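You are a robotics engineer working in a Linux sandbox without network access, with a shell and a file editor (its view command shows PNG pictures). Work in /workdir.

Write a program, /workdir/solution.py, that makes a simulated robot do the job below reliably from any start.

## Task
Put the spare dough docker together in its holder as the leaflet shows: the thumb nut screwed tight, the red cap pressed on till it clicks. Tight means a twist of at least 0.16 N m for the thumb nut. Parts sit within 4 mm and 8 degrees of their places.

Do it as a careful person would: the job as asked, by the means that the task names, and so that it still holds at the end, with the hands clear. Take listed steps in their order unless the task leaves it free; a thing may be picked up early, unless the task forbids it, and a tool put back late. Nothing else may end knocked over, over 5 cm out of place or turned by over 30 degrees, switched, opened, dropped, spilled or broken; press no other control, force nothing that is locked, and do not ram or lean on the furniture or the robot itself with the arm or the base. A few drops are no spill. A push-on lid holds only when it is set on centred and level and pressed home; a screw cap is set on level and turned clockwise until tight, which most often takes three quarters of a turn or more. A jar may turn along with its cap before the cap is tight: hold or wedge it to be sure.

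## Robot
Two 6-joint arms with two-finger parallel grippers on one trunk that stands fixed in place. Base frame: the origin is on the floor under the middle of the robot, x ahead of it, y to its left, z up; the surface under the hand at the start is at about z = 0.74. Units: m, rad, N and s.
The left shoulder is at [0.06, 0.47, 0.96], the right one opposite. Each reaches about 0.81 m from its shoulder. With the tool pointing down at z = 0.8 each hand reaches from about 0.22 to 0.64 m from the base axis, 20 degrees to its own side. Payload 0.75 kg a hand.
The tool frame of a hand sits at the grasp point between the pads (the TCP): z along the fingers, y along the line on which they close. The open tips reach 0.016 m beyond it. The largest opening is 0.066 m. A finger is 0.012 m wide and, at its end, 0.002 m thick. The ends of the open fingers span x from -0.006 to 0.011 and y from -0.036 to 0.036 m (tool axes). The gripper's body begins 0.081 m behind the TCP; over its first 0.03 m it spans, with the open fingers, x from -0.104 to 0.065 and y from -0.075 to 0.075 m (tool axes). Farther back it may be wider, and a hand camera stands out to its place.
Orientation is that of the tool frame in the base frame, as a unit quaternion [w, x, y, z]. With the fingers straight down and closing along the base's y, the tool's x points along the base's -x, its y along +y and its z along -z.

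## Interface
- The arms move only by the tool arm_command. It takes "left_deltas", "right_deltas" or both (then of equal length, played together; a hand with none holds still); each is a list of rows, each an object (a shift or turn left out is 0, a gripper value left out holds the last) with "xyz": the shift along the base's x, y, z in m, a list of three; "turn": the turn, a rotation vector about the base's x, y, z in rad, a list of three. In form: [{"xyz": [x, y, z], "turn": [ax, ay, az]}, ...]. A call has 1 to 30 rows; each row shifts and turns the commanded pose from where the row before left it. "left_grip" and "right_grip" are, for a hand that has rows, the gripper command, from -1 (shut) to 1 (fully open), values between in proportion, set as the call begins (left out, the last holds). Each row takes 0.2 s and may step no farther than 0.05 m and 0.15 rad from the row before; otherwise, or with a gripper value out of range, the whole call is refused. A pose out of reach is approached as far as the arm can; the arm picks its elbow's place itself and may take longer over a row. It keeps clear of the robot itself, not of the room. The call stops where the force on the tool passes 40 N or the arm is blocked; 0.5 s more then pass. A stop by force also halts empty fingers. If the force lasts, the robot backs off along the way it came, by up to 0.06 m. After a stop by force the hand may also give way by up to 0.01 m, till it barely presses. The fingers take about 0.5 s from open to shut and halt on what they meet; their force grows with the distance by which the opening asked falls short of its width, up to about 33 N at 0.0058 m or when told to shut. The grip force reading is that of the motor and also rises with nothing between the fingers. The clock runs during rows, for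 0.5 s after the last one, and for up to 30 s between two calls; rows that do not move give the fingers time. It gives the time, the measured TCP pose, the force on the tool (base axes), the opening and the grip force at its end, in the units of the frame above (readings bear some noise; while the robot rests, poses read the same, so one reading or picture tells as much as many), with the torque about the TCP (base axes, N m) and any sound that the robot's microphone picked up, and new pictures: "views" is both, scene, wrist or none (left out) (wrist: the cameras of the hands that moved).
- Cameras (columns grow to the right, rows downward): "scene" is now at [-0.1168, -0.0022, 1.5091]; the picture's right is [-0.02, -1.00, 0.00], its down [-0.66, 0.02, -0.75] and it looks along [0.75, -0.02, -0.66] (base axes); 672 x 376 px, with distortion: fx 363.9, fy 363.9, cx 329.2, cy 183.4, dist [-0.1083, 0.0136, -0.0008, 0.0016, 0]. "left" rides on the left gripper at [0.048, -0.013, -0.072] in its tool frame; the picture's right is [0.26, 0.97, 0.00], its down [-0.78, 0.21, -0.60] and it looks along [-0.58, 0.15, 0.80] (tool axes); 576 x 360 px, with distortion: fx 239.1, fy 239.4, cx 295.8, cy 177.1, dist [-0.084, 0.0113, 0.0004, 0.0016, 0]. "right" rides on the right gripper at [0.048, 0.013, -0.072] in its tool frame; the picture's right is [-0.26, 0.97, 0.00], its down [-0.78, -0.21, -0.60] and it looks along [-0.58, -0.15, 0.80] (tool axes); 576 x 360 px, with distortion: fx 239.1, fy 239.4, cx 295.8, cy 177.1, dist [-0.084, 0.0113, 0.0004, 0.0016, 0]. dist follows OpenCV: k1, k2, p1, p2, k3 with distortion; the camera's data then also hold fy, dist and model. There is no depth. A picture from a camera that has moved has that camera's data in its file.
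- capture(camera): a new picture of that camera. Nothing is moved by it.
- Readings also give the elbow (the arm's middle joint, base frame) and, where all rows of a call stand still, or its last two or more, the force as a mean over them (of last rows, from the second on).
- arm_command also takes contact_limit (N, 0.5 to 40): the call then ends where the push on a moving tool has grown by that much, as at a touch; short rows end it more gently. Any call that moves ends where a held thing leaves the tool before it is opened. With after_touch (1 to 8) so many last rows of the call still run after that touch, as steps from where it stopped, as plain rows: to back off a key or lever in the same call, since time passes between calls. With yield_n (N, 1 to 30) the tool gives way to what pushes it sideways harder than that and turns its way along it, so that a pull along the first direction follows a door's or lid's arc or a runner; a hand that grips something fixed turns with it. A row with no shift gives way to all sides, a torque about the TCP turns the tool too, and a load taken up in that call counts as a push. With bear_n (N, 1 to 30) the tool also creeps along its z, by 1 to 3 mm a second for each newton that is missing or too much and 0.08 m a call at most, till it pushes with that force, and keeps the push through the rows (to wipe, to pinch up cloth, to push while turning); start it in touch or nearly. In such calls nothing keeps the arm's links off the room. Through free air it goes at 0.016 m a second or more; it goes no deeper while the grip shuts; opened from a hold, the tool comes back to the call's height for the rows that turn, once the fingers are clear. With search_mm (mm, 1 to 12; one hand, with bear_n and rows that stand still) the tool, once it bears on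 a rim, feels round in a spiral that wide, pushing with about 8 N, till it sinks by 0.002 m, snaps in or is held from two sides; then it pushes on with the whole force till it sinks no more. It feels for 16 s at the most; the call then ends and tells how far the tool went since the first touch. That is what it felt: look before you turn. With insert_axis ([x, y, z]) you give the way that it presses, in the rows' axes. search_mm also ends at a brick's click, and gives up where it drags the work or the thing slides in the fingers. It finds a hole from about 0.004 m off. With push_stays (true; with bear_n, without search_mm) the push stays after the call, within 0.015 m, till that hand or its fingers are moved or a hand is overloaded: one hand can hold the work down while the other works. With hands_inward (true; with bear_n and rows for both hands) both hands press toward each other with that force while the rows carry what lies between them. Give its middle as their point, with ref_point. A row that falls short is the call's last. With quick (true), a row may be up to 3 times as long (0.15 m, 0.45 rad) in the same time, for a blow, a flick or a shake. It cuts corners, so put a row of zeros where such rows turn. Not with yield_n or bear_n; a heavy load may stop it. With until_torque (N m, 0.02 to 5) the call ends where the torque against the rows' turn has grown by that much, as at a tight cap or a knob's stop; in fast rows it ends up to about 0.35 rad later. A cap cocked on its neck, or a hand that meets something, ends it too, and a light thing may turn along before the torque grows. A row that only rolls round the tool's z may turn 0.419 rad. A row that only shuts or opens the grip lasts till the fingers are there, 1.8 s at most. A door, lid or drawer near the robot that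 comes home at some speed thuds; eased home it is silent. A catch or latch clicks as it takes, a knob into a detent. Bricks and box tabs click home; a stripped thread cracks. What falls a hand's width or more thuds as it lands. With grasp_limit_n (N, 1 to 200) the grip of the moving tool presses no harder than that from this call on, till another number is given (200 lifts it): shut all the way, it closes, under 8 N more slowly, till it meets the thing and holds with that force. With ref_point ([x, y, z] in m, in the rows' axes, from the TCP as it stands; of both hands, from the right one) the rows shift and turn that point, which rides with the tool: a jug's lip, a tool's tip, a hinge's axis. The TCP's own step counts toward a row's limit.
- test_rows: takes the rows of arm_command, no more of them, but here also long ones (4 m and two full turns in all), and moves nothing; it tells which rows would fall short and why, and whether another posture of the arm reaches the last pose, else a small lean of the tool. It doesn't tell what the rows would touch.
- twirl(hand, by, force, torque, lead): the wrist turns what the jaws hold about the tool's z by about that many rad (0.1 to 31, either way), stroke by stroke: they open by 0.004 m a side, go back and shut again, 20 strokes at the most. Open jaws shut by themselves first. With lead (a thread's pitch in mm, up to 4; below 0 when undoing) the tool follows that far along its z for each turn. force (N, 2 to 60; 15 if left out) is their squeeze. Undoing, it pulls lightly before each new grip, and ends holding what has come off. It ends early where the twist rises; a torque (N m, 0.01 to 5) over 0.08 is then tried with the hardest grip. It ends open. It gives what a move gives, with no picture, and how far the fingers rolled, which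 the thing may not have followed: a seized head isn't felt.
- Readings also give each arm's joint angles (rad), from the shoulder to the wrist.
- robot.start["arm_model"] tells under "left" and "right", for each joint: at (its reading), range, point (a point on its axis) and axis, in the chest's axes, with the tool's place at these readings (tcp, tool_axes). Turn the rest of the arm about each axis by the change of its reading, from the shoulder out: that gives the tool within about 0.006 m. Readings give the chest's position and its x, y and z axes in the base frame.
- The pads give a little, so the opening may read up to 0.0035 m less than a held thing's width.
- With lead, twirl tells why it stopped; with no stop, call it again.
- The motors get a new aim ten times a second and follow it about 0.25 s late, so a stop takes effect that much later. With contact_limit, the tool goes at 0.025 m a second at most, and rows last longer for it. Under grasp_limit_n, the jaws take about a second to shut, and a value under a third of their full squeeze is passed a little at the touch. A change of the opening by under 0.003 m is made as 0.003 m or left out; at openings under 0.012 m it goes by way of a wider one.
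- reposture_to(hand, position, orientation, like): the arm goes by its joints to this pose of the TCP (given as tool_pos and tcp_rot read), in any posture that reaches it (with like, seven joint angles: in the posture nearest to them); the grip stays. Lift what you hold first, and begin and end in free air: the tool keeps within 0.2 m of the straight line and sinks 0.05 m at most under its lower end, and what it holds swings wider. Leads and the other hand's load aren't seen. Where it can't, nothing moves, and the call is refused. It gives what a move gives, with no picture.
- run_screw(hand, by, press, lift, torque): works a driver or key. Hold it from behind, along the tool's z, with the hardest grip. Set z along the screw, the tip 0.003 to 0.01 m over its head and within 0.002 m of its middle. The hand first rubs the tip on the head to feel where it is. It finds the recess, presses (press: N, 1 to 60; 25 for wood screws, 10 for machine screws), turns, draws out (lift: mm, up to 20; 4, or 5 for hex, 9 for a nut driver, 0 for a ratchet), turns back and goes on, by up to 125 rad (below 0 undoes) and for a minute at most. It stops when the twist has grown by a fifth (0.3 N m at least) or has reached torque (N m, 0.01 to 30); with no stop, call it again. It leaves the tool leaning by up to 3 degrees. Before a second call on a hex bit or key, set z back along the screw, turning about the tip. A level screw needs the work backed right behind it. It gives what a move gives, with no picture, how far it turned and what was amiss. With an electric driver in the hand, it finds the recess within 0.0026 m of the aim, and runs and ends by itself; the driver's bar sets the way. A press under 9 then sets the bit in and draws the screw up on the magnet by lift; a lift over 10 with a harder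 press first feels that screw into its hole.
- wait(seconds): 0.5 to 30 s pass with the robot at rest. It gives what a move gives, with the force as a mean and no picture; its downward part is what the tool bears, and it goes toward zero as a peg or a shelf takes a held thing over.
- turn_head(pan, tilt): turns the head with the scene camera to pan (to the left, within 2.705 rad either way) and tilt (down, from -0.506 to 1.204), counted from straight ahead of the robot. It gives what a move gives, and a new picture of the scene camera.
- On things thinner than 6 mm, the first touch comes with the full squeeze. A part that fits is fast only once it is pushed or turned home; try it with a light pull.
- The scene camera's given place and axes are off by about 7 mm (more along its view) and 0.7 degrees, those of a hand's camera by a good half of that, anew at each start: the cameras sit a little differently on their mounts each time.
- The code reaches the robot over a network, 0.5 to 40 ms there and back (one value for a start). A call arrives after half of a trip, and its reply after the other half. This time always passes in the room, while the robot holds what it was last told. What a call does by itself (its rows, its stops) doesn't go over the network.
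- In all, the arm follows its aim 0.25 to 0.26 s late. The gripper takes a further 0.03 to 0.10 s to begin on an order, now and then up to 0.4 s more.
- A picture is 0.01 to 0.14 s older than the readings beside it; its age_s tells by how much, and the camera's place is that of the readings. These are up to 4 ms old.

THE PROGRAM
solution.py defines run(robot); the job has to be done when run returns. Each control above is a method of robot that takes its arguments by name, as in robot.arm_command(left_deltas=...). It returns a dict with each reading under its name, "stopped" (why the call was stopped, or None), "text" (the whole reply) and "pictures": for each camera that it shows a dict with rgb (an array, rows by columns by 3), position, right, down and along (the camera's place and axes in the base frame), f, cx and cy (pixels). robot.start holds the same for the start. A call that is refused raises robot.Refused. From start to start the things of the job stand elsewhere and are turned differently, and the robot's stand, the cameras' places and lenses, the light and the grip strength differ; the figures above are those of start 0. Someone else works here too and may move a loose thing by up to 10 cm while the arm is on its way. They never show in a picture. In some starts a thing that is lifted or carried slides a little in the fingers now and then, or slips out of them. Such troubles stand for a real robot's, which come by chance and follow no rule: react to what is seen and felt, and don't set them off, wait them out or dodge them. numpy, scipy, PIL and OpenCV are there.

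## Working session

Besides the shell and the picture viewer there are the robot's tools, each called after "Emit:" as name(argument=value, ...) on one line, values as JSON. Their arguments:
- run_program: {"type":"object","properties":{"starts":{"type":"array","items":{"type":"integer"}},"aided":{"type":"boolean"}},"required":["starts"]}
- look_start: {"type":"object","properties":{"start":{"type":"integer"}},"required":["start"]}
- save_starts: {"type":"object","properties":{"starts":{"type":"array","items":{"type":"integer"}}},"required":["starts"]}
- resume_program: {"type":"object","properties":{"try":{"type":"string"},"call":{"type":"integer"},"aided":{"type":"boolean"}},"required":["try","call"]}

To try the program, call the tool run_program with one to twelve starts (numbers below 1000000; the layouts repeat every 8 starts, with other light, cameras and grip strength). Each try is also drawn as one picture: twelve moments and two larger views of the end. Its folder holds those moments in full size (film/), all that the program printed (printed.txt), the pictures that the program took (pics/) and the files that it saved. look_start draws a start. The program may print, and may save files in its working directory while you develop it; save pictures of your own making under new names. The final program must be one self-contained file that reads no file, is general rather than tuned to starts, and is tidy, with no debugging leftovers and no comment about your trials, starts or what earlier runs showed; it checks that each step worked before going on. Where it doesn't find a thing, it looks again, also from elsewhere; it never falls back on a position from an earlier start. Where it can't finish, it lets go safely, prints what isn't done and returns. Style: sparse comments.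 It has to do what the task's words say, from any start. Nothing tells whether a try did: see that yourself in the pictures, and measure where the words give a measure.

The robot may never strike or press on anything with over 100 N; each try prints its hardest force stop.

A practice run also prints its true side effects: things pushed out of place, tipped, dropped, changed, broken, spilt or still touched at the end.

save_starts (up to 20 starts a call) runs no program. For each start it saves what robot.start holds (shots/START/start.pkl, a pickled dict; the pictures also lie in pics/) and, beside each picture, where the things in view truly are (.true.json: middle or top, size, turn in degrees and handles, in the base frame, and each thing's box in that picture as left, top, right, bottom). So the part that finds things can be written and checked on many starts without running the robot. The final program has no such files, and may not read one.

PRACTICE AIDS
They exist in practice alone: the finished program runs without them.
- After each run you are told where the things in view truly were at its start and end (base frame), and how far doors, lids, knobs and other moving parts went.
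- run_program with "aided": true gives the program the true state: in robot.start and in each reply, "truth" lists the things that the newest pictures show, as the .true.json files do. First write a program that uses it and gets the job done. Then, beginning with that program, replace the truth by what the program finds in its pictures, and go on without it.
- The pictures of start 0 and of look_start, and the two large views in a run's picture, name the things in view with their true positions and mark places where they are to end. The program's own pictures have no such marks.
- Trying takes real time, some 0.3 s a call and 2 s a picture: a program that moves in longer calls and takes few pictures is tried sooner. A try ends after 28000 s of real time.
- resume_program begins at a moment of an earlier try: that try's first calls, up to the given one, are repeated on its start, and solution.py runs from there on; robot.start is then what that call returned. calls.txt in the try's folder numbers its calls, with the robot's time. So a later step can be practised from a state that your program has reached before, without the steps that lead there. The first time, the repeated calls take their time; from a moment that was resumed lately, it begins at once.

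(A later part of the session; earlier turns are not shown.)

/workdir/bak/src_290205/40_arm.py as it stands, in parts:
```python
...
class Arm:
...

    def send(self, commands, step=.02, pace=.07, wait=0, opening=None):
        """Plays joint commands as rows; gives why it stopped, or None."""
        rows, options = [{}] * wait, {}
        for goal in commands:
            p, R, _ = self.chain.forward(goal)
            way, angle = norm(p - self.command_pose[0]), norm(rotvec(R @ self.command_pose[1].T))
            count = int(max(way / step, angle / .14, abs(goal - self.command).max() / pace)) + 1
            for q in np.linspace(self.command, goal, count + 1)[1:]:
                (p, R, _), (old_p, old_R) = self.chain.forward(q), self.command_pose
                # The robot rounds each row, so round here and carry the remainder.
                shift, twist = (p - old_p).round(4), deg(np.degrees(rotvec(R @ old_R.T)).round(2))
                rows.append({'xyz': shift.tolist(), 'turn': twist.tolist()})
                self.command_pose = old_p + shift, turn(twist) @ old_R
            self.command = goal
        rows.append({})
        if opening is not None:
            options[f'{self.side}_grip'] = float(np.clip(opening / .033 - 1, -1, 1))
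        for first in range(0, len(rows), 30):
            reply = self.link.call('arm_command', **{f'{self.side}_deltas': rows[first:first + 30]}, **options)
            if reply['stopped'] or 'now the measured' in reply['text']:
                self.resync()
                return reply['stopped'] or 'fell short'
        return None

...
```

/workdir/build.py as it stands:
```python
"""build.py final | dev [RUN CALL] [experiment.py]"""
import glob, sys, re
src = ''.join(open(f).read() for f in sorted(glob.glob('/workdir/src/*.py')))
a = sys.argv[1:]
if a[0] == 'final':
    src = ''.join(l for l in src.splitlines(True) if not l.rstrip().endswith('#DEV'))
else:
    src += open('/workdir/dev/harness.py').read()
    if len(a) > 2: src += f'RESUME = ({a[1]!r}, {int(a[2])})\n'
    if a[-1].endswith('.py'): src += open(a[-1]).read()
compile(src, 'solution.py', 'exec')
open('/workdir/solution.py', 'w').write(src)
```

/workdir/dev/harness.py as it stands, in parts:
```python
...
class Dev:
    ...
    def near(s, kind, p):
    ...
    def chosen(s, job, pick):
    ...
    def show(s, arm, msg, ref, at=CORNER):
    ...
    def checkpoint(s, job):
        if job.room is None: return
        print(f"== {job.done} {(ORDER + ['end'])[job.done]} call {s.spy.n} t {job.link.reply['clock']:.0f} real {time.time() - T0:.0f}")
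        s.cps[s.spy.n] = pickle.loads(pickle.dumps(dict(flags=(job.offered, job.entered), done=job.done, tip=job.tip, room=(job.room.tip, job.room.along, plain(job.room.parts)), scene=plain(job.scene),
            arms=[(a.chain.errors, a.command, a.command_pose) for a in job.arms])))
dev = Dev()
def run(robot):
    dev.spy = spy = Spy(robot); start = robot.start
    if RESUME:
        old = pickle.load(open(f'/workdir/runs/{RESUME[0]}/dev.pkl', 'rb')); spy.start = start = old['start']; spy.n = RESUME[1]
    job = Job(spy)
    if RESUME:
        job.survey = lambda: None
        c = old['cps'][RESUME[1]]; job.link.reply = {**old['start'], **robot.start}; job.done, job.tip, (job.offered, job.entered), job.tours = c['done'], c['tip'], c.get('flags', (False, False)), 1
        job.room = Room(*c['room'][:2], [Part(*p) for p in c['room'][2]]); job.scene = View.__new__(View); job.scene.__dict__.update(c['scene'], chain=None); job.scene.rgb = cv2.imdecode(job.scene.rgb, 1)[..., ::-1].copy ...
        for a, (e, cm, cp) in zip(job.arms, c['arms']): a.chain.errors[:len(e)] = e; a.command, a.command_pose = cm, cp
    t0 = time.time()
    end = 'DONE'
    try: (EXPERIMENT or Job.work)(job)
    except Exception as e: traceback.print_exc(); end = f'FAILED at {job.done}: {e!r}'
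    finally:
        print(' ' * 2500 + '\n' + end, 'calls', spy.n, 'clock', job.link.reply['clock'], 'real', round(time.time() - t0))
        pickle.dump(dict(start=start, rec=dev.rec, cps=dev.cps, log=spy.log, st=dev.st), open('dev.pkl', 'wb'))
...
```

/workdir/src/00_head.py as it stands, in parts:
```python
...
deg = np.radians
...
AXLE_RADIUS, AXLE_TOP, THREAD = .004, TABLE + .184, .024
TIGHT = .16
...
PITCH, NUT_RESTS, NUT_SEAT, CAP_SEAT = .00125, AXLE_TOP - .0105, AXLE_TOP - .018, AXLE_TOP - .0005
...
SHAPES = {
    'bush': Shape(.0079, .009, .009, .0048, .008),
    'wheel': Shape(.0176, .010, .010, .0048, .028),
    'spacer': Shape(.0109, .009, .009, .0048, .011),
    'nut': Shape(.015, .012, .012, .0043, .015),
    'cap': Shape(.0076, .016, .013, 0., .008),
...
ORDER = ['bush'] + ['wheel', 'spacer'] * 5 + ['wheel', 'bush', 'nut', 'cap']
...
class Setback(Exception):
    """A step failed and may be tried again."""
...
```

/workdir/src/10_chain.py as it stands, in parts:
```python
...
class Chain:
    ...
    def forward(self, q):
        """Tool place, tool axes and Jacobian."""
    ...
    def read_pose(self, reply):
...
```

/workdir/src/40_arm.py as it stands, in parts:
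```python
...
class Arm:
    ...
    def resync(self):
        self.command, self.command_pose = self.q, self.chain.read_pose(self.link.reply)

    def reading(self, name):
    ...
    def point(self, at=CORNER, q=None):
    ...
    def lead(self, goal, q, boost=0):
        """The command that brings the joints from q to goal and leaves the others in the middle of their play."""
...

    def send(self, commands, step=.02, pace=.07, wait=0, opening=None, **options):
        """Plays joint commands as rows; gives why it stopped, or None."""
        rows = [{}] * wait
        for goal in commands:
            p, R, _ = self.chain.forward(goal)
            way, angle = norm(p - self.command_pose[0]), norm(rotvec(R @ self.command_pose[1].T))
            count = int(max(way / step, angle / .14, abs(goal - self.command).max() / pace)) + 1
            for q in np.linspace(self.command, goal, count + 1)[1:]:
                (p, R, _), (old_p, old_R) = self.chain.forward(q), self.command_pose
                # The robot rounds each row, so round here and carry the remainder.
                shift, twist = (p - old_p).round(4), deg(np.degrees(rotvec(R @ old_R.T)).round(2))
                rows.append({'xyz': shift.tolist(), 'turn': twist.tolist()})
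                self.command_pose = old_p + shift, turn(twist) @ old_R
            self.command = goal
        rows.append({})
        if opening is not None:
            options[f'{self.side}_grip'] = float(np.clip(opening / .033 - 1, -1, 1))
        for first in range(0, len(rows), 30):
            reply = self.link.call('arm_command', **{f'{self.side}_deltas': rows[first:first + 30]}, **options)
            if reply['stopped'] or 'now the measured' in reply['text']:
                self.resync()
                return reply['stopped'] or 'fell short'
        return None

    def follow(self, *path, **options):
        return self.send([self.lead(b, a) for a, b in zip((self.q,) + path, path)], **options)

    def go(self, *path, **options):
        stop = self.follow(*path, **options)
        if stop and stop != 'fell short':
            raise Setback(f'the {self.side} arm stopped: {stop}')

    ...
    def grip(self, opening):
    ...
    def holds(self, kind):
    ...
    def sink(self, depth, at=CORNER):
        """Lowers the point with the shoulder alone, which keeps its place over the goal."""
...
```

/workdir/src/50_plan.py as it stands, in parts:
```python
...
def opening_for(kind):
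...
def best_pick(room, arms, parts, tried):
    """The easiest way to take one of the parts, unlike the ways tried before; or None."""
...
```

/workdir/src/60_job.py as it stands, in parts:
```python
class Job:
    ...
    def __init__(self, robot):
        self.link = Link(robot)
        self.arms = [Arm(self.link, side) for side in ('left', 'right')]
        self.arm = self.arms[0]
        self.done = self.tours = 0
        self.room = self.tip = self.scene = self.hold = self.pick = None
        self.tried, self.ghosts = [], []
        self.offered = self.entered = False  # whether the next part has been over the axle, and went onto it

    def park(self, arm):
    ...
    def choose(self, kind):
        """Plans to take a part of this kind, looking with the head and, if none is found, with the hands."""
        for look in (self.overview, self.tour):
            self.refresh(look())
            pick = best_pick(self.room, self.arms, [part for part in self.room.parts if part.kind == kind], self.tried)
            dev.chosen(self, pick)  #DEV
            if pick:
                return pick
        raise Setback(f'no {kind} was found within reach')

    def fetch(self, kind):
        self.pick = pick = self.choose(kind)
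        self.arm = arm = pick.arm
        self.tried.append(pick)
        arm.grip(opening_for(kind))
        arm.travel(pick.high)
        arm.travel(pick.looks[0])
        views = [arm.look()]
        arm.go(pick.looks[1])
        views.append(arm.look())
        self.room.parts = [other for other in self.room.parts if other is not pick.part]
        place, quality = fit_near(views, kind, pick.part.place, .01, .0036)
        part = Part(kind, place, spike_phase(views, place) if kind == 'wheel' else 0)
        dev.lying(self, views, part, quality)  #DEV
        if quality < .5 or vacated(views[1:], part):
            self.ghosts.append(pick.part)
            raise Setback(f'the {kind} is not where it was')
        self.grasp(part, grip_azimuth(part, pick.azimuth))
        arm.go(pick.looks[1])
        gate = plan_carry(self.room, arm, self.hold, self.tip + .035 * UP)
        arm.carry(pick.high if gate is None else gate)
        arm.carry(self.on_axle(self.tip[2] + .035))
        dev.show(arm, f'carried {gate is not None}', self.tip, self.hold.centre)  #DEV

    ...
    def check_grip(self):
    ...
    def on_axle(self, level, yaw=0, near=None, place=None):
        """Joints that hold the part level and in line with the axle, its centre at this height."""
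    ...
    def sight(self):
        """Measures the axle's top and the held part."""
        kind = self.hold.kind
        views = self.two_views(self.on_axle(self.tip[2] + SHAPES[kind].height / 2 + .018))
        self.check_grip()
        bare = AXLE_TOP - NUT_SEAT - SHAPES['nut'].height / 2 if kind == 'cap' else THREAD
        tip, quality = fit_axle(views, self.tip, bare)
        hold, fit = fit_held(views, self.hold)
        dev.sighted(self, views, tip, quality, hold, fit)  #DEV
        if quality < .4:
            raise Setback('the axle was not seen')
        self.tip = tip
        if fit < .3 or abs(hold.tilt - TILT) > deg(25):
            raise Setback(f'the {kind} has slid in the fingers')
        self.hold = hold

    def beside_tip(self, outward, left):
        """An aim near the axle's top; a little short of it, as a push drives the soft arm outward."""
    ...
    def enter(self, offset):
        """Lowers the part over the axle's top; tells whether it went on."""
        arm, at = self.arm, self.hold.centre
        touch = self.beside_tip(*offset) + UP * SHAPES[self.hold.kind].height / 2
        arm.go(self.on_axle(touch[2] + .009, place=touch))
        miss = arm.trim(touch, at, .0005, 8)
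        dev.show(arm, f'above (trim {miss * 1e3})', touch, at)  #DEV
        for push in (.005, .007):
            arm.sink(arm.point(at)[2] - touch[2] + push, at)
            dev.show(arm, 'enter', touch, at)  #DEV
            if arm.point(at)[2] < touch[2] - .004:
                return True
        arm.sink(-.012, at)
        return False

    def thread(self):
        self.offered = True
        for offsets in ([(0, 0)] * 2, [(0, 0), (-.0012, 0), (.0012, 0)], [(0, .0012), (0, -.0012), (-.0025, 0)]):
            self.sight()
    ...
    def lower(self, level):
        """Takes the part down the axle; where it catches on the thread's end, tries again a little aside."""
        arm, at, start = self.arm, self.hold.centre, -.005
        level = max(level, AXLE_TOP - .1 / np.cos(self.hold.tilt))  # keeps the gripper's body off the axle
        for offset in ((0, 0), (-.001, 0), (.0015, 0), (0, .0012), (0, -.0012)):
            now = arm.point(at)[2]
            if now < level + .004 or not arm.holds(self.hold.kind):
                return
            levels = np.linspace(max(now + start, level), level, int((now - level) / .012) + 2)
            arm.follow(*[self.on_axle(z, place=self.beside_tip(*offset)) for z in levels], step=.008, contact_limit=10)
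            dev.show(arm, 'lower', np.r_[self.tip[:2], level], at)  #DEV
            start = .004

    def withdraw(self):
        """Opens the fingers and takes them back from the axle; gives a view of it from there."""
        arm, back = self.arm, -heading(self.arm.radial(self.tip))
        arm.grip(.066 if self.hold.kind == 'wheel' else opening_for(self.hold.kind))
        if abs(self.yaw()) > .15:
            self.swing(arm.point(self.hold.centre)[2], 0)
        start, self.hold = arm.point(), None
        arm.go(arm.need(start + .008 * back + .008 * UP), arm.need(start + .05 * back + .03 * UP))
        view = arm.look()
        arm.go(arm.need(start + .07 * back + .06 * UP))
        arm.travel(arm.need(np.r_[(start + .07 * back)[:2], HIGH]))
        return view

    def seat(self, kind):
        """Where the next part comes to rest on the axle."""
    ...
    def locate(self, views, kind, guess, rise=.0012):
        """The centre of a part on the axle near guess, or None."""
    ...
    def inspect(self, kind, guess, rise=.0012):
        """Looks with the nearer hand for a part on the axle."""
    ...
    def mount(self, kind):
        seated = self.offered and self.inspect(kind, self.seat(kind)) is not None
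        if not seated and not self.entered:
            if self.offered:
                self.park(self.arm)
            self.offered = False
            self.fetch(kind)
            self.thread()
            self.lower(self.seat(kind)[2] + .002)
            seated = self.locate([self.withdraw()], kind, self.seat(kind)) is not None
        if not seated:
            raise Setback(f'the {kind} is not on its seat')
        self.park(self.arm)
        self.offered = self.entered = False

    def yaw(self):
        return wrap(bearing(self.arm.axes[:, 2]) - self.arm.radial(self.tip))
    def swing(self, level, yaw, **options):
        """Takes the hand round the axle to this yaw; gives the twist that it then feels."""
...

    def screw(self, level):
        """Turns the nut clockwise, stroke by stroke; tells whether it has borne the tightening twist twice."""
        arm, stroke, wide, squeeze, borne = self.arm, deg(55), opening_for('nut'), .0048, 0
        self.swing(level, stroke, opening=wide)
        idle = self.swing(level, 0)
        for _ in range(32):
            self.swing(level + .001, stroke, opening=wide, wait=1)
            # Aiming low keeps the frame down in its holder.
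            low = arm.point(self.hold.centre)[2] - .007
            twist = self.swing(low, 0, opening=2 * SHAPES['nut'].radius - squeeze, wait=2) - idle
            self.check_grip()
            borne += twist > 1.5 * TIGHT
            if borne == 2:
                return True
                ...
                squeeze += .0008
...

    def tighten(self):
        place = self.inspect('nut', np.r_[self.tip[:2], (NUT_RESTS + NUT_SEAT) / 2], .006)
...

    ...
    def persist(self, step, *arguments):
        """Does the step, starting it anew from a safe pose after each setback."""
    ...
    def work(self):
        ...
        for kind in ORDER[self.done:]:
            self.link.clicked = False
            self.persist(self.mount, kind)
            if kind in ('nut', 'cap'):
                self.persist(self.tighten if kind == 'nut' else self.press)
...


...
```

```bash
cd /workdir
for s in 44 47; do echo "## $s"; awk '/^== /{k=$2} {L[k]=L[k] "\n" $0} END{print L[k]}' runs/023_start$s/printed.txt | cut -c1-190 | grep -v -E "^ *$|File|\^|~|raise|try:|persist" | head -24; done
```

```text
## 44
== 11 wheel call 473 t 604 real 798
  lying #482 left [469.4 274.  745.3] d[ 0.1 -0.5  0.3] ph 0.7 q 0.75 yaw -1 clr 4 T[ 3.6  1.  -0.3] yaw -71.0 tilt 0
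    sink #484 r805 [0.8 0.8 0.2] e[ 1  3  4  3  7 -4] F[-0.6  0.1  2.6] Tz0.07 w44.2
    shut (trim [-0.9 -1. ]) #486 r807 [0.6 0.5 0.4] e[ 0 15  5 -3  8 -1] F[-1.1 -0.5 -0.5] Tz0.01 w33.0
    carried True #489 r815 [-2.  -1.4 29.7] e[  0  -1  37  -5 -13   3] F[-10.1   0.2  -0.8] Tz-0.02 w33.0
  sight #495 tip [528.7 -74.  925.1] d[-0.8  1.   0.8] q 0.86 hold [ 8.3 -0.  16. ] 46.5 d[ 1.5 -0.   0.2] -0.6 q 0.76 T[ 7.   1.3 -2.5] yaw -96.0 tilt 0
    above (trim [-0.4 -0.5]) #497 r822 [0.7 0.5 9.8] e[-3 22  9  1 -3  0] F[ 3.9 -0.5 -0.2] Tz0.01 w33.0
    enter #498 r825 [ -0.7  -0.2 -11.5] e[ 2 12  6 -7  5  3] F[-2.4 -0.5 -0.4] Tz-0.01 w33.0
   ! 499 arm_command ["stopped in row 3 (left hand): the force on the tool changed by as much as was asked; the commanded pose now lies on the row's line, as far along as the tool got"] [535
    lower #499 r831 [-1.6  0.6 26.9] e[0 0 0 0 0 0] F[-4.5  0.1 -0.9] Tz0.02 w33.0
   ! 500 arm_command ["stopped in row 5 (left hand): the force on the tool changed by as much as was asked; the commanded pose now lies on the row's line, as far along as the tool got"] [536
    lower #500 r837 [ 0.3 -0.7 29. ] e[0 0 0 0 0 0] F[-0.7 -0.6 -0.2] Tz0.01 w33.0
   ! 501 arm_command ["stopped in row 13 (left hand): the force on the tool changed by as much as was asked; the commanded pose now lies on the row's line, as far along as the tool got"] [53
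    lower #501 r878 [ 0.5 -0.1 32.7] e[0 0 0 0 0 0] F[-6.8 -0.4 -0.9] Tz0.04 w33.0
   ! 502 arm_command ["stopped in row 8 (left hand): the force on the tool changed by as much as was asked; the commanded pose now lies on the row's line, as far along as the tool got"] [539
    lower #502 r895 [ 5.1  1.  47.9] e[0 0 0 0 0 0] F[ 8.4 -0.9  2.5] Tz-0.03 w32.6
   ! 503 arm_command ["stopped in row 9 (left hand): the force on the tool changed by as much as was asked; the commanded pose now lies on the row's line, as far along as the tool got"] [536
    lower #503 r903 [ 1.8 -0.1 67.9] e[0 0 0 0 0 0] F[4.8 0.4 0.8] Tz0.00 w32.6
   ! 504 arm_command ['heard: thud']
  seated #509 [ 0.3 -0.7  1.3] q 0.05 T[  6.3   3.  -18.5] yaw -65.0 tilt 0 | frame T[6.  3.5 0. ] yaw -89.0 tilt 0
SETBACK the wheel is not on its seat
== 11 wheel call 510 t 654 real 911
  seated #520 [-1.  -0.9  0.4] q 0.17 T[  6.3   3.  -18.5] yaw -65.0 tilt 0 | frame T[6.  3.5 0. ] yaw -89.0 tilt 0
SETBACK the wheel is not on its seat
## 47
== 7 wheel call 300 t 377 real 385
  lying #309 left [652.8 115.3 744.8] d[ 0.6  0.7 -0.2] ph 0.2 q 0.75 yaw -15 clr 4 T[-1.8  2.7  0.2] yaw -91.0 tilt 0
    sink #314 r396 [-0.5  0.9 -1.7] e[ 0  6  5 -8  6  9] F[-2.8 -0.5  3.5] Tz-0.02 w44.0
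    shut (trim [-0.5 -0.9]) #316 r399 [-0.1  0.7  0.8] e[ 0 18  6 -6  5  3] F[ 1.4 -0.7 -1.2] Tz0.08 w32.8
    carried False #319 r407 [-0.2 -0.5 35.2] e[-1 39 -5  0 12 -3] F[ 8.1  0.7 -0.5] Tz0.03 w32.8
  sight #325 tip [536.6  24.9 923.2] d[ 3.1 -3.1  0.5] q 0.86 hold [ 9. -0. 15.] 47.7 d[-0.6 -0.   0.7] 0.0 q 0.78 T[-0.9  3.   0.1] yaw -90.0 tilt 0
    above (trim [ 0.2 -0.1]) #327 r415 [0.  0.2 7.6] e[-3 22  4  4 10 -7] F[-1.3 -0.  -1.7] Tz0.00 w32.8
    enter #328 r417 [-1.8  1.  -8.4] e[-3  8  5  9 11 -9] F[-4.5  0.2  0. ] Tz-0.04 w32.8
   ! 329 arm_command ["stopped in row 6 (left hand): the force on the tool changed by as much as was asked; the commanded pose now lies on the row's line, as far along as the tool got"] [527
    lower #329 r424 [-0.4  0.3 55. ] e[0 0 0 0 0 0] F[-2.1 -0.1 -1.1] Tz0.02 w32.8
   ! 330 arm_command ["stopped in row 11 (left hand): the force on the tool changed by as much as was asked; the commanded pose now lies on the row's line, as far along as the tool got"] [52
    lower #330 r442 [-0.  -0.2 65.7] e[0 0 0 0 0 0] F[-5.2 -0.9 -0.7] Tz-0.01 w32.8
   ! 331 arm_command ["stopped in row 5 (left hand): the force on the tool changed by as much as was asked; the commanded pose now lies on the row's line, as far along as the tool got"] [528
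    lower #331 r452 [ 0.8 -0.2 70.8] e[0 0 0 0 0 0] F[-4.5  0.3  0.6] Tz0.02 w32.8
   ! 332 arm_command ["stopped in row 12 (left hand): the force on the tool changed by as much as was asked; the commanded pose now lies on the row's line, as far along as the tool got"] [53
    lower #332 r468 [ 5.6  2.6 81. ] e[0 0 0 0 0 0] F[-1.4 -0.1  1.8] Tz-0.02 w32.8
   ! 333 arm_command ["stopped in row 16 (left hand): the force on the tool changed by as much as was asked; the commanded pose now lies on the row's line, as far along as the tool got"] [52
    lower #333 r482 [ 4.7 -1.2 80.9] e[0 0 0 0 0 0] F[-2.   0.1  0.8] Tz-0.03 w32.8
   ! 335 arm_command ['heard: thud, thud']
  seated #339 [-4.  -4.  -1.2] q 0.00 T[ -1.6   5.1 -18.8] yaw -66.0 tilt 0 | frame T[-1.7  3.8  0. ] yaw -90.0 tilt 0
SETBACK the wheel is not on its seat
== 7 wheel call 340 t 434 real 490
  seated #350 [ 2.8 -0.5  1.7] q 0.10 T[ -1.6   5.1 -18.8] yaw -66.0 tilt 0 | frame T[-1.7  3.8  0. ] yaw -90.0 tilt 0
SETBACK the wheel is not on its seat
```

```bash
cd /workdir; for s in 49 45 54 51; do echo "## $s"; grep -c SETBACK runs/023_start$s/printed.txt; awk '/^== 13 nut/{p=1} /^== 14/{p=0} p' runs/023_start$s/printed.txt | grep -E "^    sw |FINE|UNTIL|SETBACK" | python3 -c "
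import sys,re
out=''
for l in sys.stdin:
    m=re.match(r'\s+sw (\S+) at (\S+) (\S*) (STOP)? ?twist (\S+) g(\d+)',l)
    if not m: out+='\n'+l.strip()[:60]+': '; continue
    if m[1]=='55': continue
    out+=f\"{m[2]}{'S' if m[4] else ''}:{m[5].replace('0.','.')} \"
print(out)"; done; grep -h -m2 "torque" runs/023_start45/printed.txt | cut -c1-300;  grep -h "^   !" runs/023*/printed.txt | grep -v torque | cut -c1-230 | sed -E 's/^   ! [0-9]+//; s/row [0-9]+/row N/' | cut -c1-150 | sort | uniq -c | sort -rn | head
```

```text
## 49
4
-55:.16 -55:.17 -55:.20 -55:.15 -55:.15 -55:.20 -55:.12 -55:.18 -55:.13 -55:.15 -55:.14 -55:.17 -55:.19 -55:.17 41S:-.14 -56:.16 43S:-.11 -56:.16 -43S:.13 -54:.16 -54:.16 9S:-.05 50S:-.09 -57:.13 -55S:.10 44S:-.10 
FINE idle: 23:.09 19:.08 15:.08 9:.03 4:.01 -1:-.03 -6:-.07 -11:.05 -16:.10 -21:.07 
FINE grip 24: 23:-.07 20:.18 15:.14 9:.02 4:.04 -1:-.01 -6:.06 -11:.06 
FINE grip 12: 11:-.02 7:-.00 2:-.03 -3:.01 -8:.09 -13:.08 -18:.03 -23:.11 
UNTIL 0.16: 19:-.07 -11:.07 
UNTIL 0.2: 19:-.08 -11:.11 
UNTIL 0.16: 9:-.03 -21:.12 
UNTIL 0.25: 14:-.09 -16:.06 
UNTIL 0.2: 29:-.10 -1:-.04 
## 45
1
-54:.15 -54:.15 -54:.18 -54:.16 -54:.15 -54:.20 -54:.19 -54:.13 -54:.15 -54:.14 -54:.13 -54:.13 -54:.17 -54:.17 -54:.15 -54:.17 -54:.18 -54:.18 -54:.17 -54:.26 54S:-.18 35S:-.05 54S:-.08 
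FINE idle: 24:.05 19:.07 14:.06 9:.02 5:.03 -0:.01 -6:.02 -11:.10 -16:.04 -20:.05 
FINE grip 24: 23:-.07 20:.22 15:.24 10:.26 5:.21 -0:.27 -5:.34 -10:.38 
FINE grip 12: 12:.01 8:.20 3:-.01 -2:.17 -7:.31 -12:.32 -17:-.06 -22:.04 
UNTIL 0.16: 19:-.10 16S:-.09 
UNTIL 0.2: 21:-.09 -9:-.02 
UNTIL 0.16: 10:-.05 -20:.06 
UNTIL 0.25: 15:-.07 -15:.05 
UNTIL 0.2: 31:-.09 0:.01 
## 54
2
-54:.17 -54:.15 -54:.16 -54:.18 -54:.16 -54:.17 -54:.18 -54:.16 -54:.15 -54:.19 -54:.16 -54:.15 -54:.11 -54:.15 -54:.16 -54:.18 -54:.20 -54:.16 -54:.19 -45S:-.32 -53:.16 -53:.16 44S:-.07 44S:-.06 -56:.13 43S:-.08 
FINE idle: 23:.08 19:.05 14:.06 9:.10 4:.00 -1:-.02 -6:-.00 -11:.09 -16:.06 -21:.08 
FINE grip 24: 23:-.09 19:.13 14:.09 10:.10 5:.05 -0:-.00 -6:.06 -11:.08 
FINE grip 12: 11:-.12 7:.02 3:.01 -2:.01 -7:.07 -12:.08 -18:.12 -23:.11 
UNTIL 0.16: 19:-.10 -11:.09 
UNTIL 0.2: 19:-.07 -11:.09 
UNTIL 0.16: 9:-.06 -21:.10 
UNTIL 0.25: 14:-.04 -16:.12 
UNTIL 0.2: 29:-.09 -1:.02 
## 51
1
-55:.16 -55:.16 -55:.14 -54:.16 -54:.15 -54:.16 -55:.16 -54:.17 -55:.18 -54:.16 -55:.16 -54:.15 -54:.16 -54:.18 -55:.17 -54:.15 -55:.15 -54:.12 -54:.17 -36S:-.19 56S:-.22 41S:-.13 
FINE idle: 23:.10 19:.05 14:.07 9:.05 4:.00 -1:.01 -6:.06 -11:.05 -16:.08 -21:.08 
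FINE grip 24: 23:-.06 19:.13 15:.12 9:.04 4:.02 -1:-.01 -6:.02 -11:.15 
FINE grip 12: 11:.01 7:.03 2:-.06 -3:-.03 -8:.04 -13:.11 -18:.09 -23:.08 
UNTIL 0.16: 19:-.07 -11:.13 
UNTIL 0.2: 19:-.04 -11:.05 
UNTIL 0.16: 9:-.04 -21:.10 
UNTIL 0.25: 14:-.05 -16:.08 
UNTIL 0.2: 29:-.06 -1:.02 
   ! 635 arm_command ['stopped in row 4 (right hand): the torque grew by the amount asked; the commanded pose is now the measured one'] [531.1 -76.4 906.6]
   ! 639 arm_command ['stopped in row 4 (right hand): the torque grew by the amount asked; the commanded pose is now the measured one'] [529.9 -74.6 920.6]
     40  arm_command ["stopped in row N (left hand): the force on the tool changed by as much as was asked; the commanded pose now lies on the row's line, as 
     13  arm_command ["stopped in row N (right hand): the force on the tool changed by as much as was asked; the commanded pose now lies on the row's line, as
      4  arm_command ['heard: snap']
      2  arm_command ['heard: thud']
      1  arm_command ['stopped in row N (right hand): the held thing left the tool; the commanded pose is now the measured one'] [542.  -79.8 938.3]
      1  arm_command ['stopped in row N (right hand): the held thing left the tool; the commanded pose is now the measured one'] [540.7 -80.3 938.7]
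      1  arm_command ['stopped in row N (right hand): the held thing left the tool; the commanded pose is now the measured one'] [540.5 -78.7 936.9]
      1  arm_command ['stopped in row N (right hand): the held thing left the tool; the commanded pose is now the measured one'] [529.3 -68.9 923.9]
      1  arm_command ['stopped in row N (left hand): the held thing left the tool; the commanded pose is now the measured one'] [537.9  28.9 932.9]
      1  arm_command ['stopped in row N (left hand): the held thing left the tool; the commanded pose is now the measured one'] [536.6  29.8 936.4]
```

```bash
cd /workdir
awk '/^== 13 nut/{p=1} p' runs/023_start54/printed.txt | cut -c1-150 | sed -n '52,125p' | grep -v "torque grew" | cut -c5- 
```

```text
sw 55 at 55   twist -0.14 g0 #636 r3156 [-0.8 -1.6 -3.3] e[ 1  7 16 -4 -4  4] F[-6.4  1.2  0.3] Tz-0.11 w42.7
sw -55 at -45 0.1 STOP twist -0.32 g18 #637 r3239 [1.7 5.5 6.4] e[0 0 0 0 0 0] F[1.1 1.9 5.3] Tz-0.31 w28.4
sw 55 at 57   twist -0.16 g0 #638 r3247 [ 2.7 -1.5 10.5] e[ -4  30 -66  -4  62  55] F[-7.7  2.4 -0.9] Tz-0.12 w43.4
sw -55 at -53 0.06  twist 0.16 g0 #639 r3274 [ 2.9  1.2 11.3] e[ -2 -14  14  -7 -15  -8] F[-6.  -1.4 -1. ] Tz0.13 w25.3
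sw 55 at 57   twist -0.13 g0 #640 r3278 [ 2.5 -1.3 11. ] e[ -4  23 -53   1  52  38] F[-6.6  2.1  0.1] Tz-0.09 w43.4
sw -55 at -53 0.1  twist 0.16 g0 #641 r3293 [ 2.8  2.2 11.9] e[ -1 -18  21  -7 -21  -6] F[-7.  -2.   0.3] Tz0.12 w25.3
sw 55 at 57   twist -0.11 g0 #642 r3296 [ 3.3 -0.7 10.2] e[ -4  31 -65   4  59  47] F[-5.8  2.5 -0.3] Tz-0.08 w43.4
 643 arm_command ['stopped in row 5 (right hand): the held thing left the tool; the commanded pose is now the measured one'] [540.5 -78.7 936.9]
sw -55 at 44 0.06 STOP twist -0.07 g0 #643 r3312 [ 2.2  1.3 11.3] e[0 0 0 0 0 0] F[-3.5  2.  -1.4] Tz-0.05 w23.7
sw 55 at 54   twist -0.09 g0 #644 r3313 [ 1.9 -0.9 10.9] e[ 0 -7  6 11  2 -4] F[-5.8  2.  -0.3] Tz-0.06 w42.7
 645 arm_command ['stopped in row 5 (right hand): the held thing left the tool; the commanded pose is now the measured one'] [542.  -79.8 938.3]
sw -55 at 44 0.1 STOP twist -0.06 g0 #645 r3328 [ 3.1 -0.9 12.1] e[0 0 0 0 0 0] F[-4.   1.4 -0.5] Tz-0.04 w23.9
sw 55 at 54   twist -0.10 g0 #646 r3329 [ 2.7 -1.1 10.7] e[ 1 -5  0  5  1  3] F[-6.2  1.5 -0.5] Tz-0.07 w43.0
sw -55 at -56 0.06  twist 0.13 g0 #647 r3346 [ 2.  -1.3 12.2] e[ -1  12 -38  -2  40 -46] F[-6.6 -1.9 -0.8] Tz0.09 w25.1
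sw 55 at 54   twist -0.11 g0 #648 r3349 [ 1.7 -1.2 11.2] e[-1 -7  2  7  6 -2] F[-6.7  1.3  0. ] Tz-0.08 w43.0
 649 arm_command ['stopped in row 5 (right hand): the held thing left the tool; the commanded pose is now the measured one'] [540.7 -80.3 938.7]
sw -55 at 43 0.1 STOP twist -0.08 g0 #649 r3363 [ 1.7 -0.5 12.2] e[0 0 0 0 0 0] F[-0.4  0.  -0.3] Tz-0.08 w24.1
 idle
sw 24 at 23   twist 0.08 g0 #650 r3364 [ 1.8  0.3 14.4] e[  1  16  -7 -10   4   1] F[ 6.7 -1.3 -1.6] Tz0.06 w43.1
sw 20 at 19   twist 0.05 g0 #651 r3365 [ 0.2 -1.2  3.6] e[ -1  -3  -6 -28   6  15] F[ 0.7 -0.6  0.7] Tz0.05 w43.1
sw 15 at 14   twist 0.06 g0 #652 r3366 [ 1.2  0.1 14.1] e[  2  15  -7 -37   6  27] F[ 6.1 -0.4 -1.9] Tz0.05 w43.1
sw 10 at 9   twist 0.10 g0 #653 r3366 [0.5 1.  7.8] e[  4  -9  -8 -55  10  39] F[ 0.6 -1.2  1.2] Tz0.09 w43.1
sw 5 at 4   twist 0.00 g0 #654 r3367 [0.6 1.3 4.3] e[  5  -2  -7 -64  10  49] F[ 1.5 -0.7 -0.1] Tz0.00 w43.1
sw 0 at -1   twist -0.02 g0 #655 r3368 [0.2 1.4 3. ] e[  5   0  -8 -56  18  42] F[ 3.2 -0.5  0.1] Tz-0.02 w43.1
sw -5 at -6   twist -0.00 g0 #656 r3369 [-2.7 -0.3  1.3] e[  4  -3  -3 -37  23  19] F[-0.9  0.5 -0.3] Tz0.00 w43.1
sw -10 at -11   twist 0.09 g0 #657 r3369 [ 2.  -0.1 12.6] e[  3 -10  -1 -14  21   0] F[-4.3 -0.6  1.5] Tz0.08 w43.1
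sw -15 at -16   twist 0.06 g0 #658 r3370 [ 1.3 -0.6 12. ] e[  3  -9   0  -1  23 -18] F[-4.5 -0.2  0.3] Tz0.05 w43.1
sw -20 at -21   twist 0.08 g0 #659 r3371 [ 1.7  0.5 12.4] e[  6  -5  -9  10  33 -31] F[-4.  -1.6  0.3] Tz0.06 w43.1
 grip 24
sw 24 at 23   twist -0.09 g0 #660 r3373 [ 1.8 -0.2 12.2] e[  5 -14   9 -20  -7  16] F[-4.7  1.2  0.7] Tz-0.07 w43.1
sw 20 at 19   twist 0.13 g33 #662 r3401 [1.  2.1 6.9] e[  5  28  -9 -30   6  21] F[ 6.3 -0.4 -3.3] Tz0.12 w6.6
sw 15 at 14   twist 0.09 g34 #663 r3416 [1.1 2.5 7. ] e[  6  28  -7 -32   3  30] F[ 7.8 -0.9 -4.1] Tz0.07 w6.6
sw 10 at 10   twist 0.10 g33 #664 r3431 [-0.1  3.   6.8] e[  5  26  -5 -37  11  35] F[ 7.3 -0.3 -4.9] Tz0.09 w6.4
sw 5 at 5   twist 0.05 g33 #665 r3448 [1.2 3.5 7. ] e[  7  -4 -15 -53  20  45] F[1.5 0.3 2.1] Tz0.05 w6.7
sw 0 at -0   twist -0.00 g33 #666 r3466 [2.1 3.7 7. ] e[  7  -2 -15 -37  18  26] F[-1.   0.5  4.6] Tz0.00 w6.7
sw -5 at -6   twist 0.06 g33 #667 r3481 [0.2 2.4 7. ] e[  7  -5 -11 -36  18  27] F[1.7 0.2 1.4] Tz0.06 w6.6
sw -10 at -11   twist 0.08 g33 #668 r3492 [0.5 3.1 7.1] e[ 9 -3 -1 -4 27  2] F[-3.9 -1.1  0.1] Tz0.07 w6.7
 grip 12
sw 12 at 11   twist -0.12 g0 #669 r3499 [ 1.6 -0.3 12.5] e[  5 -14   5 -48   2  40] F[-4.8  0.8  0.1] Tz-0.11 w42.7
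sw 8 at 7   twist 0.02 g33 #671 r3526 [3.1 2.4 6.9] e[  6   0 -13 -38   2  35] F[ 3.8 -0.1  4.5] Tz0.02 w6.7
sw 3 at 3   twist 0.01 g33 #672 r3536 [-0.4  1.7  7. ] e[  4  26  -6 -44  18  38] F[ 7.7 -0.7 -3.7] Tz0.00 w6.7
sw -2 at -2   twist 0.01 g33 #673 r3550 [-0.5  2.7  7.2] e[  4  -9  -6 -18  21  18] F[-0.5  0.5  0.6] Tz0.01 w6.6
sw -7 at -7   twist 0.07 g33 #674 r3561 [-0.3  1.6  7.3] e[ 4 -8  8 -5 16 -2] F[-5.1 -0.  -0.8] Tz0.07 w6.7
sw -12 at -12   twist 0.08 g33 #675 r3574 [-0.1  1.9  7.3] e[ 5 -7  9 -7 14  1] F[-4.1 -0.2 -1.1] Tz0.07 w6.7
sw -17 at -18   twist 0.12 g33 #676 r3588 [-0.5  2.2  7.4] e[  7  -5   1  15  28 -24] F[-3.9 -0.9 -1.7] Tz0.11 w6.6
sw -22 at -23   twist 0.11 g33 #677 r3600 [0.4 2.3 7.9] e[  8  -2   0   0  26 -10] F[-3.  -0.3 -1.3] Tz0.10 w6.7
L 0.16
sw 20 at 19   twist -0.10 g0 #678 r3608 [ 1.4 -0.8 11. ] e[  4 -13  13 -16  -9   5] F[-4.3  1.   0.2] Tz-0.09 w42.7
sw -10 at -11 0.16  twist 0.09 g33 #680 r3665 [-0.3  2.9  8.2] e[  8  -8   6 -13  22   6] F[-4.9 -0.5  0.7] Tz0.08 w6.7
L 0.2
sw 20 at 19   twist -0.07 g0 #681 r3671 [ 2.3 -0.8 12.3] e[  4 -12   4 -31  -2  23] F[-4.6  1.5  0.8] Tz-0.05 w42.7
sw -10 at -11 0.2  twist 0.09 g33 #683 r3716 [1.1 2.3 7.9] e[ 7 -3 -2 -4 26 -5] F[-4.1 -1.3  0.1] Tz0.08 w6.7
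L 0.16
sw 10 at 9   twist -0.06 g0 #684 r3721 [ 1.3  0.  12.3] e[  7 -14   8 -55   0  45] F[-4.3  0.6  1.4] Tz-0.05 w42.7
sw -20 at -21 0.16  twist 0.10 g33 #686 r3834 [0.7 2.7 7.9] e[  8  -1  -3  10  27 -23] F[-4.8 -0.4 -0.1] Tz0.09 w6.7
L 0.25
sw 15 at 14   twist -0.04 g0 #687 r3845 [ 2.4 -0.2 11.3] e[  6 -10   3 -43  -2  33] F[-5.1  0.6 -0.1] Tz-0.03 w42.7
sw -15 at -16 0.25  twist 0.12 g33 #689 r3887 [0.3 3.1 8.2] e[ 8 -6  5 -4 19 -4] F[-4.  -0.6  0.6] Tz0.11 w6.6
L 0.2
sw 30 at 29   twist -0.09 g0 #690 r3895 [ 1.6 -0.9 12.4] e[  3 -15  12  -8  -6   6] F[-3.3  0.7  0. ] Tz-0.08 w42.6
sw 0 at -1 0.2  twist 0.02 g33 #692 r3976 [0.1 2.2 8. ] e[  6  26  -9 -47  23  41] F[ 6.  -0.  -4.1] Tz0.02 w6.7
ated #698 [0.2 2.8 0. ] q 0.89 T[-3.6  0.6  0. ] yaw -82.0 tilt 0 | frame T[-6.5 -3.9  0. ] yaw -91.0 tilt 0
4 cap call 699 t 1125 real 3988
ing #708 right [ 594.3 -416.6  747.3] d[-1.7  1.9 -0.7] ph 0.0 q 0.98 yaw -0 clr 4 T[-6.3 -4.4  0.7] yaw -94.0 tilt 0
sink #710 r3996 [ 0.7 -0.4  0.9] e[0 3 6 2 1 0] F[-0.1 -0.3  1.6] Tz0.06 w27.7
sink #711 r3996 [ 0.1 -0.5 -0.4] e[ 0  3  6  0  2 -2] F[-2.8  0.5  5.1] Tz0.08 w27.7
shut (trim [-0.5  0.3]) #713 r3998 [ 0.1 -0.3 -0.4] e[ 1 19  6  2  2 -2] F[ 1.6 -0.1  0.3] Tz0.01 w14.6
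carried True #716 r4005 [-1.1  1.8 32. ] e[ 1  6 18 -8 -1  8] F[-4.8 -1.2 -1.1] Tz-0.02 w14.6
ght #722 tip [538.5 -66.8 923.6] d[ 1.7  2.3 -0.4] q 0.81 hold [ 3.3 -0.1 11.3] 47.7 d[ 0.2 -0.1 -0.3] -0.1 q 0.88 T[-3.8 -2.4 -0.5] yaw -57.0 til
above (trim [0.3 0.4]) #724 r4013 [-0.1 -0.5  5.8] e[ -5  21   6  12   8 -16] F[-2.   0.1 -0.5] Tz-0.01 w14.6
enter #725 r4017 [-1.2 -1.5 -7.2] e[-2  6  8  2  2 -4] F[-2.7  0.1  0.6] Tz-0.02 w14.6
ated #731 [-0.7 -2.9  0.5] q 0.99 T[-4.5 -5.2  0.5] yaw -59.0 tilt 1 | frame T[-6.5 -2.9  0. ] yaw -90.0 tilt 1
4 cap call 732 t 1161 real 4031
```

```bash
cd /workdir
python3 - <<'E'
def sub(f,a,b):
    s=open(f).read(); assert s.count(a)==1,(f,a,s.count(a)); open(f,'w').write(s.replace(a,b))
def between(f,a,b,new):
    s=open(f).read(); i=s.index(a); j=s.index(b,i); open(f,'w').write(s[:i]+new+s[j:])
sub('src/40_arm.py','''        self.command, self.command_pose = self.q, self.chain.read_pose(self.link.reply)
''','''        """After a stop the robot aims so that the arm stays where it is."""
        self.command = self.lead(self.q, self.q)
        self.command_pose = self.chain.forward(self.command)[:2]
''')
sub('src/40_arm.py','''    def send(self, commands, step=.02, pace=.07, wait=0, opening=None, **options):
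        """Plays joint commands as rows; gives why it stopped, or None."""
        rows = [{}] * wait
''','''    def send(self, commands, step=.02, pace=.07, wait=0, opening=None):
        """Plays joint commands as rows; gives why it stopped, or None."""
        rows, options = [{}] * wait, {}
''')
sub('src/40_arm.py','''    def follow(self, *path, **options):
        return self.send([self.lead(b, a) for a, b in zip((self.q,) + path, path)], **options)

    def go(self, *path, **options):
        stop = self.follow(*path, **options)
''','''    def go(self, *path, **options):
        stop = self.send([self.lead(b, a) for a, b in zip((self.q,) + path, path)], **options)
''')
J='src/60_job.py'
sub(J,'''        self.offered = self.entered = False  # whether the next part has been over the axle, and went onto it
''','''        self.offered = False  # whether the next part has been over the axle and so may be on it
''')
sub(J,'''                self.check_grip()
                self.entered = True
                return
''','''                return
''')
between(J,'''        arm, at, start = self.arm, self.hold.centre, -.005''','''    def withdraw''','''        arm, at = self.arm, self.hold.centre
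        level = max(level, AXLE_TOP - .1 / np.cos(self.hold.tilt))  # keeps the gripper's body off the axle
        past = AXLE_TOP - THREAD + SHAPES[self.hold.kind].height / 2 - .009
        offsets = [(0, 0), (-.001, 0), (.0015, 0), (0, .0012), (0, -.0012)]
        while offsets and arm.holds(self.hold.kind) and (now := arm.point(at)[2]) > level + .003:
            goal, place = max(level, past if now > past + .005 else now - .03), self.beside_tip(*offsets[0])
            arm.go(*[self.on_axle(z, place=place) for z in np.linspace(now, goal, 4)[1:]], step=.008)
            dev.show(arm, 'lower', np.r_[self.tip[:2], level], at)  #DEV
            if arm.point(at)[2] > goal + .005:
                arm.sink(-.003, at)
                dev.show(arm, 'CAUGHT', np.r_[self.tip[:2], level], at)  #DEV
                offsets.pop(0)
            elif goal == level:
                return

''')
between(J,'''        seated = self.offered and self.inspect''','''    def yaw''','''        if self.offered:
            place = self.inspect(kind, self.seat(kind))
            self.park(self.arm)
            if place is not None:
                return
        self.fetch(kind)
        self.thread()
        self.lower(self.seat(kind)[2] + .002)
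        if self.locate([self.withdraw()], kind, self.seat(kind)) is None:
            raise Setback(f'the {kind} is not on its seat')
        self.park(self.arm)

''')
between(J,'''            pick = best_pick(self.room, self.arms, [part for''','''    def fetch''','''            parts = [part for part in self.room.parts if part.kind == kind]
            # No other part may follow one that was lost over the axle till that one has been found.
            if self.offered and len(parts) < ORDER[self.done:].count(kind):
                continue
            pick = best_pick(self.room, self.arms, parts, self.tried)
            dev.chosen(self, pick)  #DEV
            if pick:
                self.offered = False
                return pick
        raise Setback(f'the {kind} was not found within reach')

''')
sub(J,'''            self.link.clicked = False
            self.persist(self.mount, kind)
''','''            self.link.clicked = self.offered = False
            self.persist(self.mount, kind)
''')
between(J,'''    def screw(self''','''    def tighten''','''    def regrip(self, level, yaw):
        """Takes the open hand to this yaw; gives a height to aim at that keeps the frame down in its holder."""
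        self.swing(level + .001, yaw, opening=opening_for('nut'), wait=1)
        return self.arm.point(self.hold.centre)[2] - .007

    def wrench(self, level, start):
        """Twists the nut with the full grip over a short arc; gives the twists that it bore on the way."""
        yaws = start - deg([7, 13, 19, 25])
        self.regrip(level, start)
        idle = [self.swing(level + .001, yaw) for yaw in yaws]
        low = self.regrip(level, start)
        self.arm.grip(0)
        twists = np.array([self.swing(low, yaw) for yaw in yaws]) - idle
        self.check_grip()
        self.arm.grip(opening_for('nut'))
        print('    WRENCH', (twists * 100).round())  #DEV
        return twists

    def screw(self, level):
        """Turns the nut clockwise, stroke by stroke; tells whether it has borne the tightening twist in two grips."""
        stroke, borne, hard = deg(55), 0, False
        self.regrip(level, stroke)
        idle = self.swing(level, 0)
        for count in range(40):
            if hard:
                twist = self.wrench(level, deg(16 + 5 * (count % 3 - 1))).max()
                borne += twist > 1.5 * TIGHT
                hard = twist > .75 * TIGHT
                if borne >= 2 and twist > 1.5 * TIGHT:
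                    return True
                continue
            low = self.regrip(level, stroke)
            hard = self.swing(low, 0, opening=2 * SHAPES['nut'].radius - .0048, wait=2) - idle > .6 * TIGHT
            self.check_grip()
            if not hard:
                self.swing(low, -stroke)
                level = max(NUT_SEAT, level - PITCH * stroke / np.pi)
                hard = level == NUT_SEAT
        return False

''')
sub('dev/harness.py',"flags=(job.offered, job.entered), ","flags=job.offered, ")
sub('dev/harness.py',"job.done, job.tip, (job.offered, job.entered), job.tours = c['done'], c['tip'], c.get('flags', (False, False)), 1","job.done, job.tip, job.offered, job.tours = c['done'], c['tip'], c.get('flags', False), 1")
E
cat > dev/x5.py <<'E'
real_screw = Job.screw
def x_screw(job, level):
    ok = real_screw(job, level)
    print('SCREWED', ok, job.link.reply['clock'])
    for start in (21, 11, 16, 26, 6):
        job.arm.link.robot.capture(camera='scene'); print('   nut', dev.near('nut', job.tip))
        job.wrench(NUT_SEAT, deg(start))
    return True
Job.screw = x_screw
E
python3 build.py dev dev/x5.py
```

```text
(no output)
```

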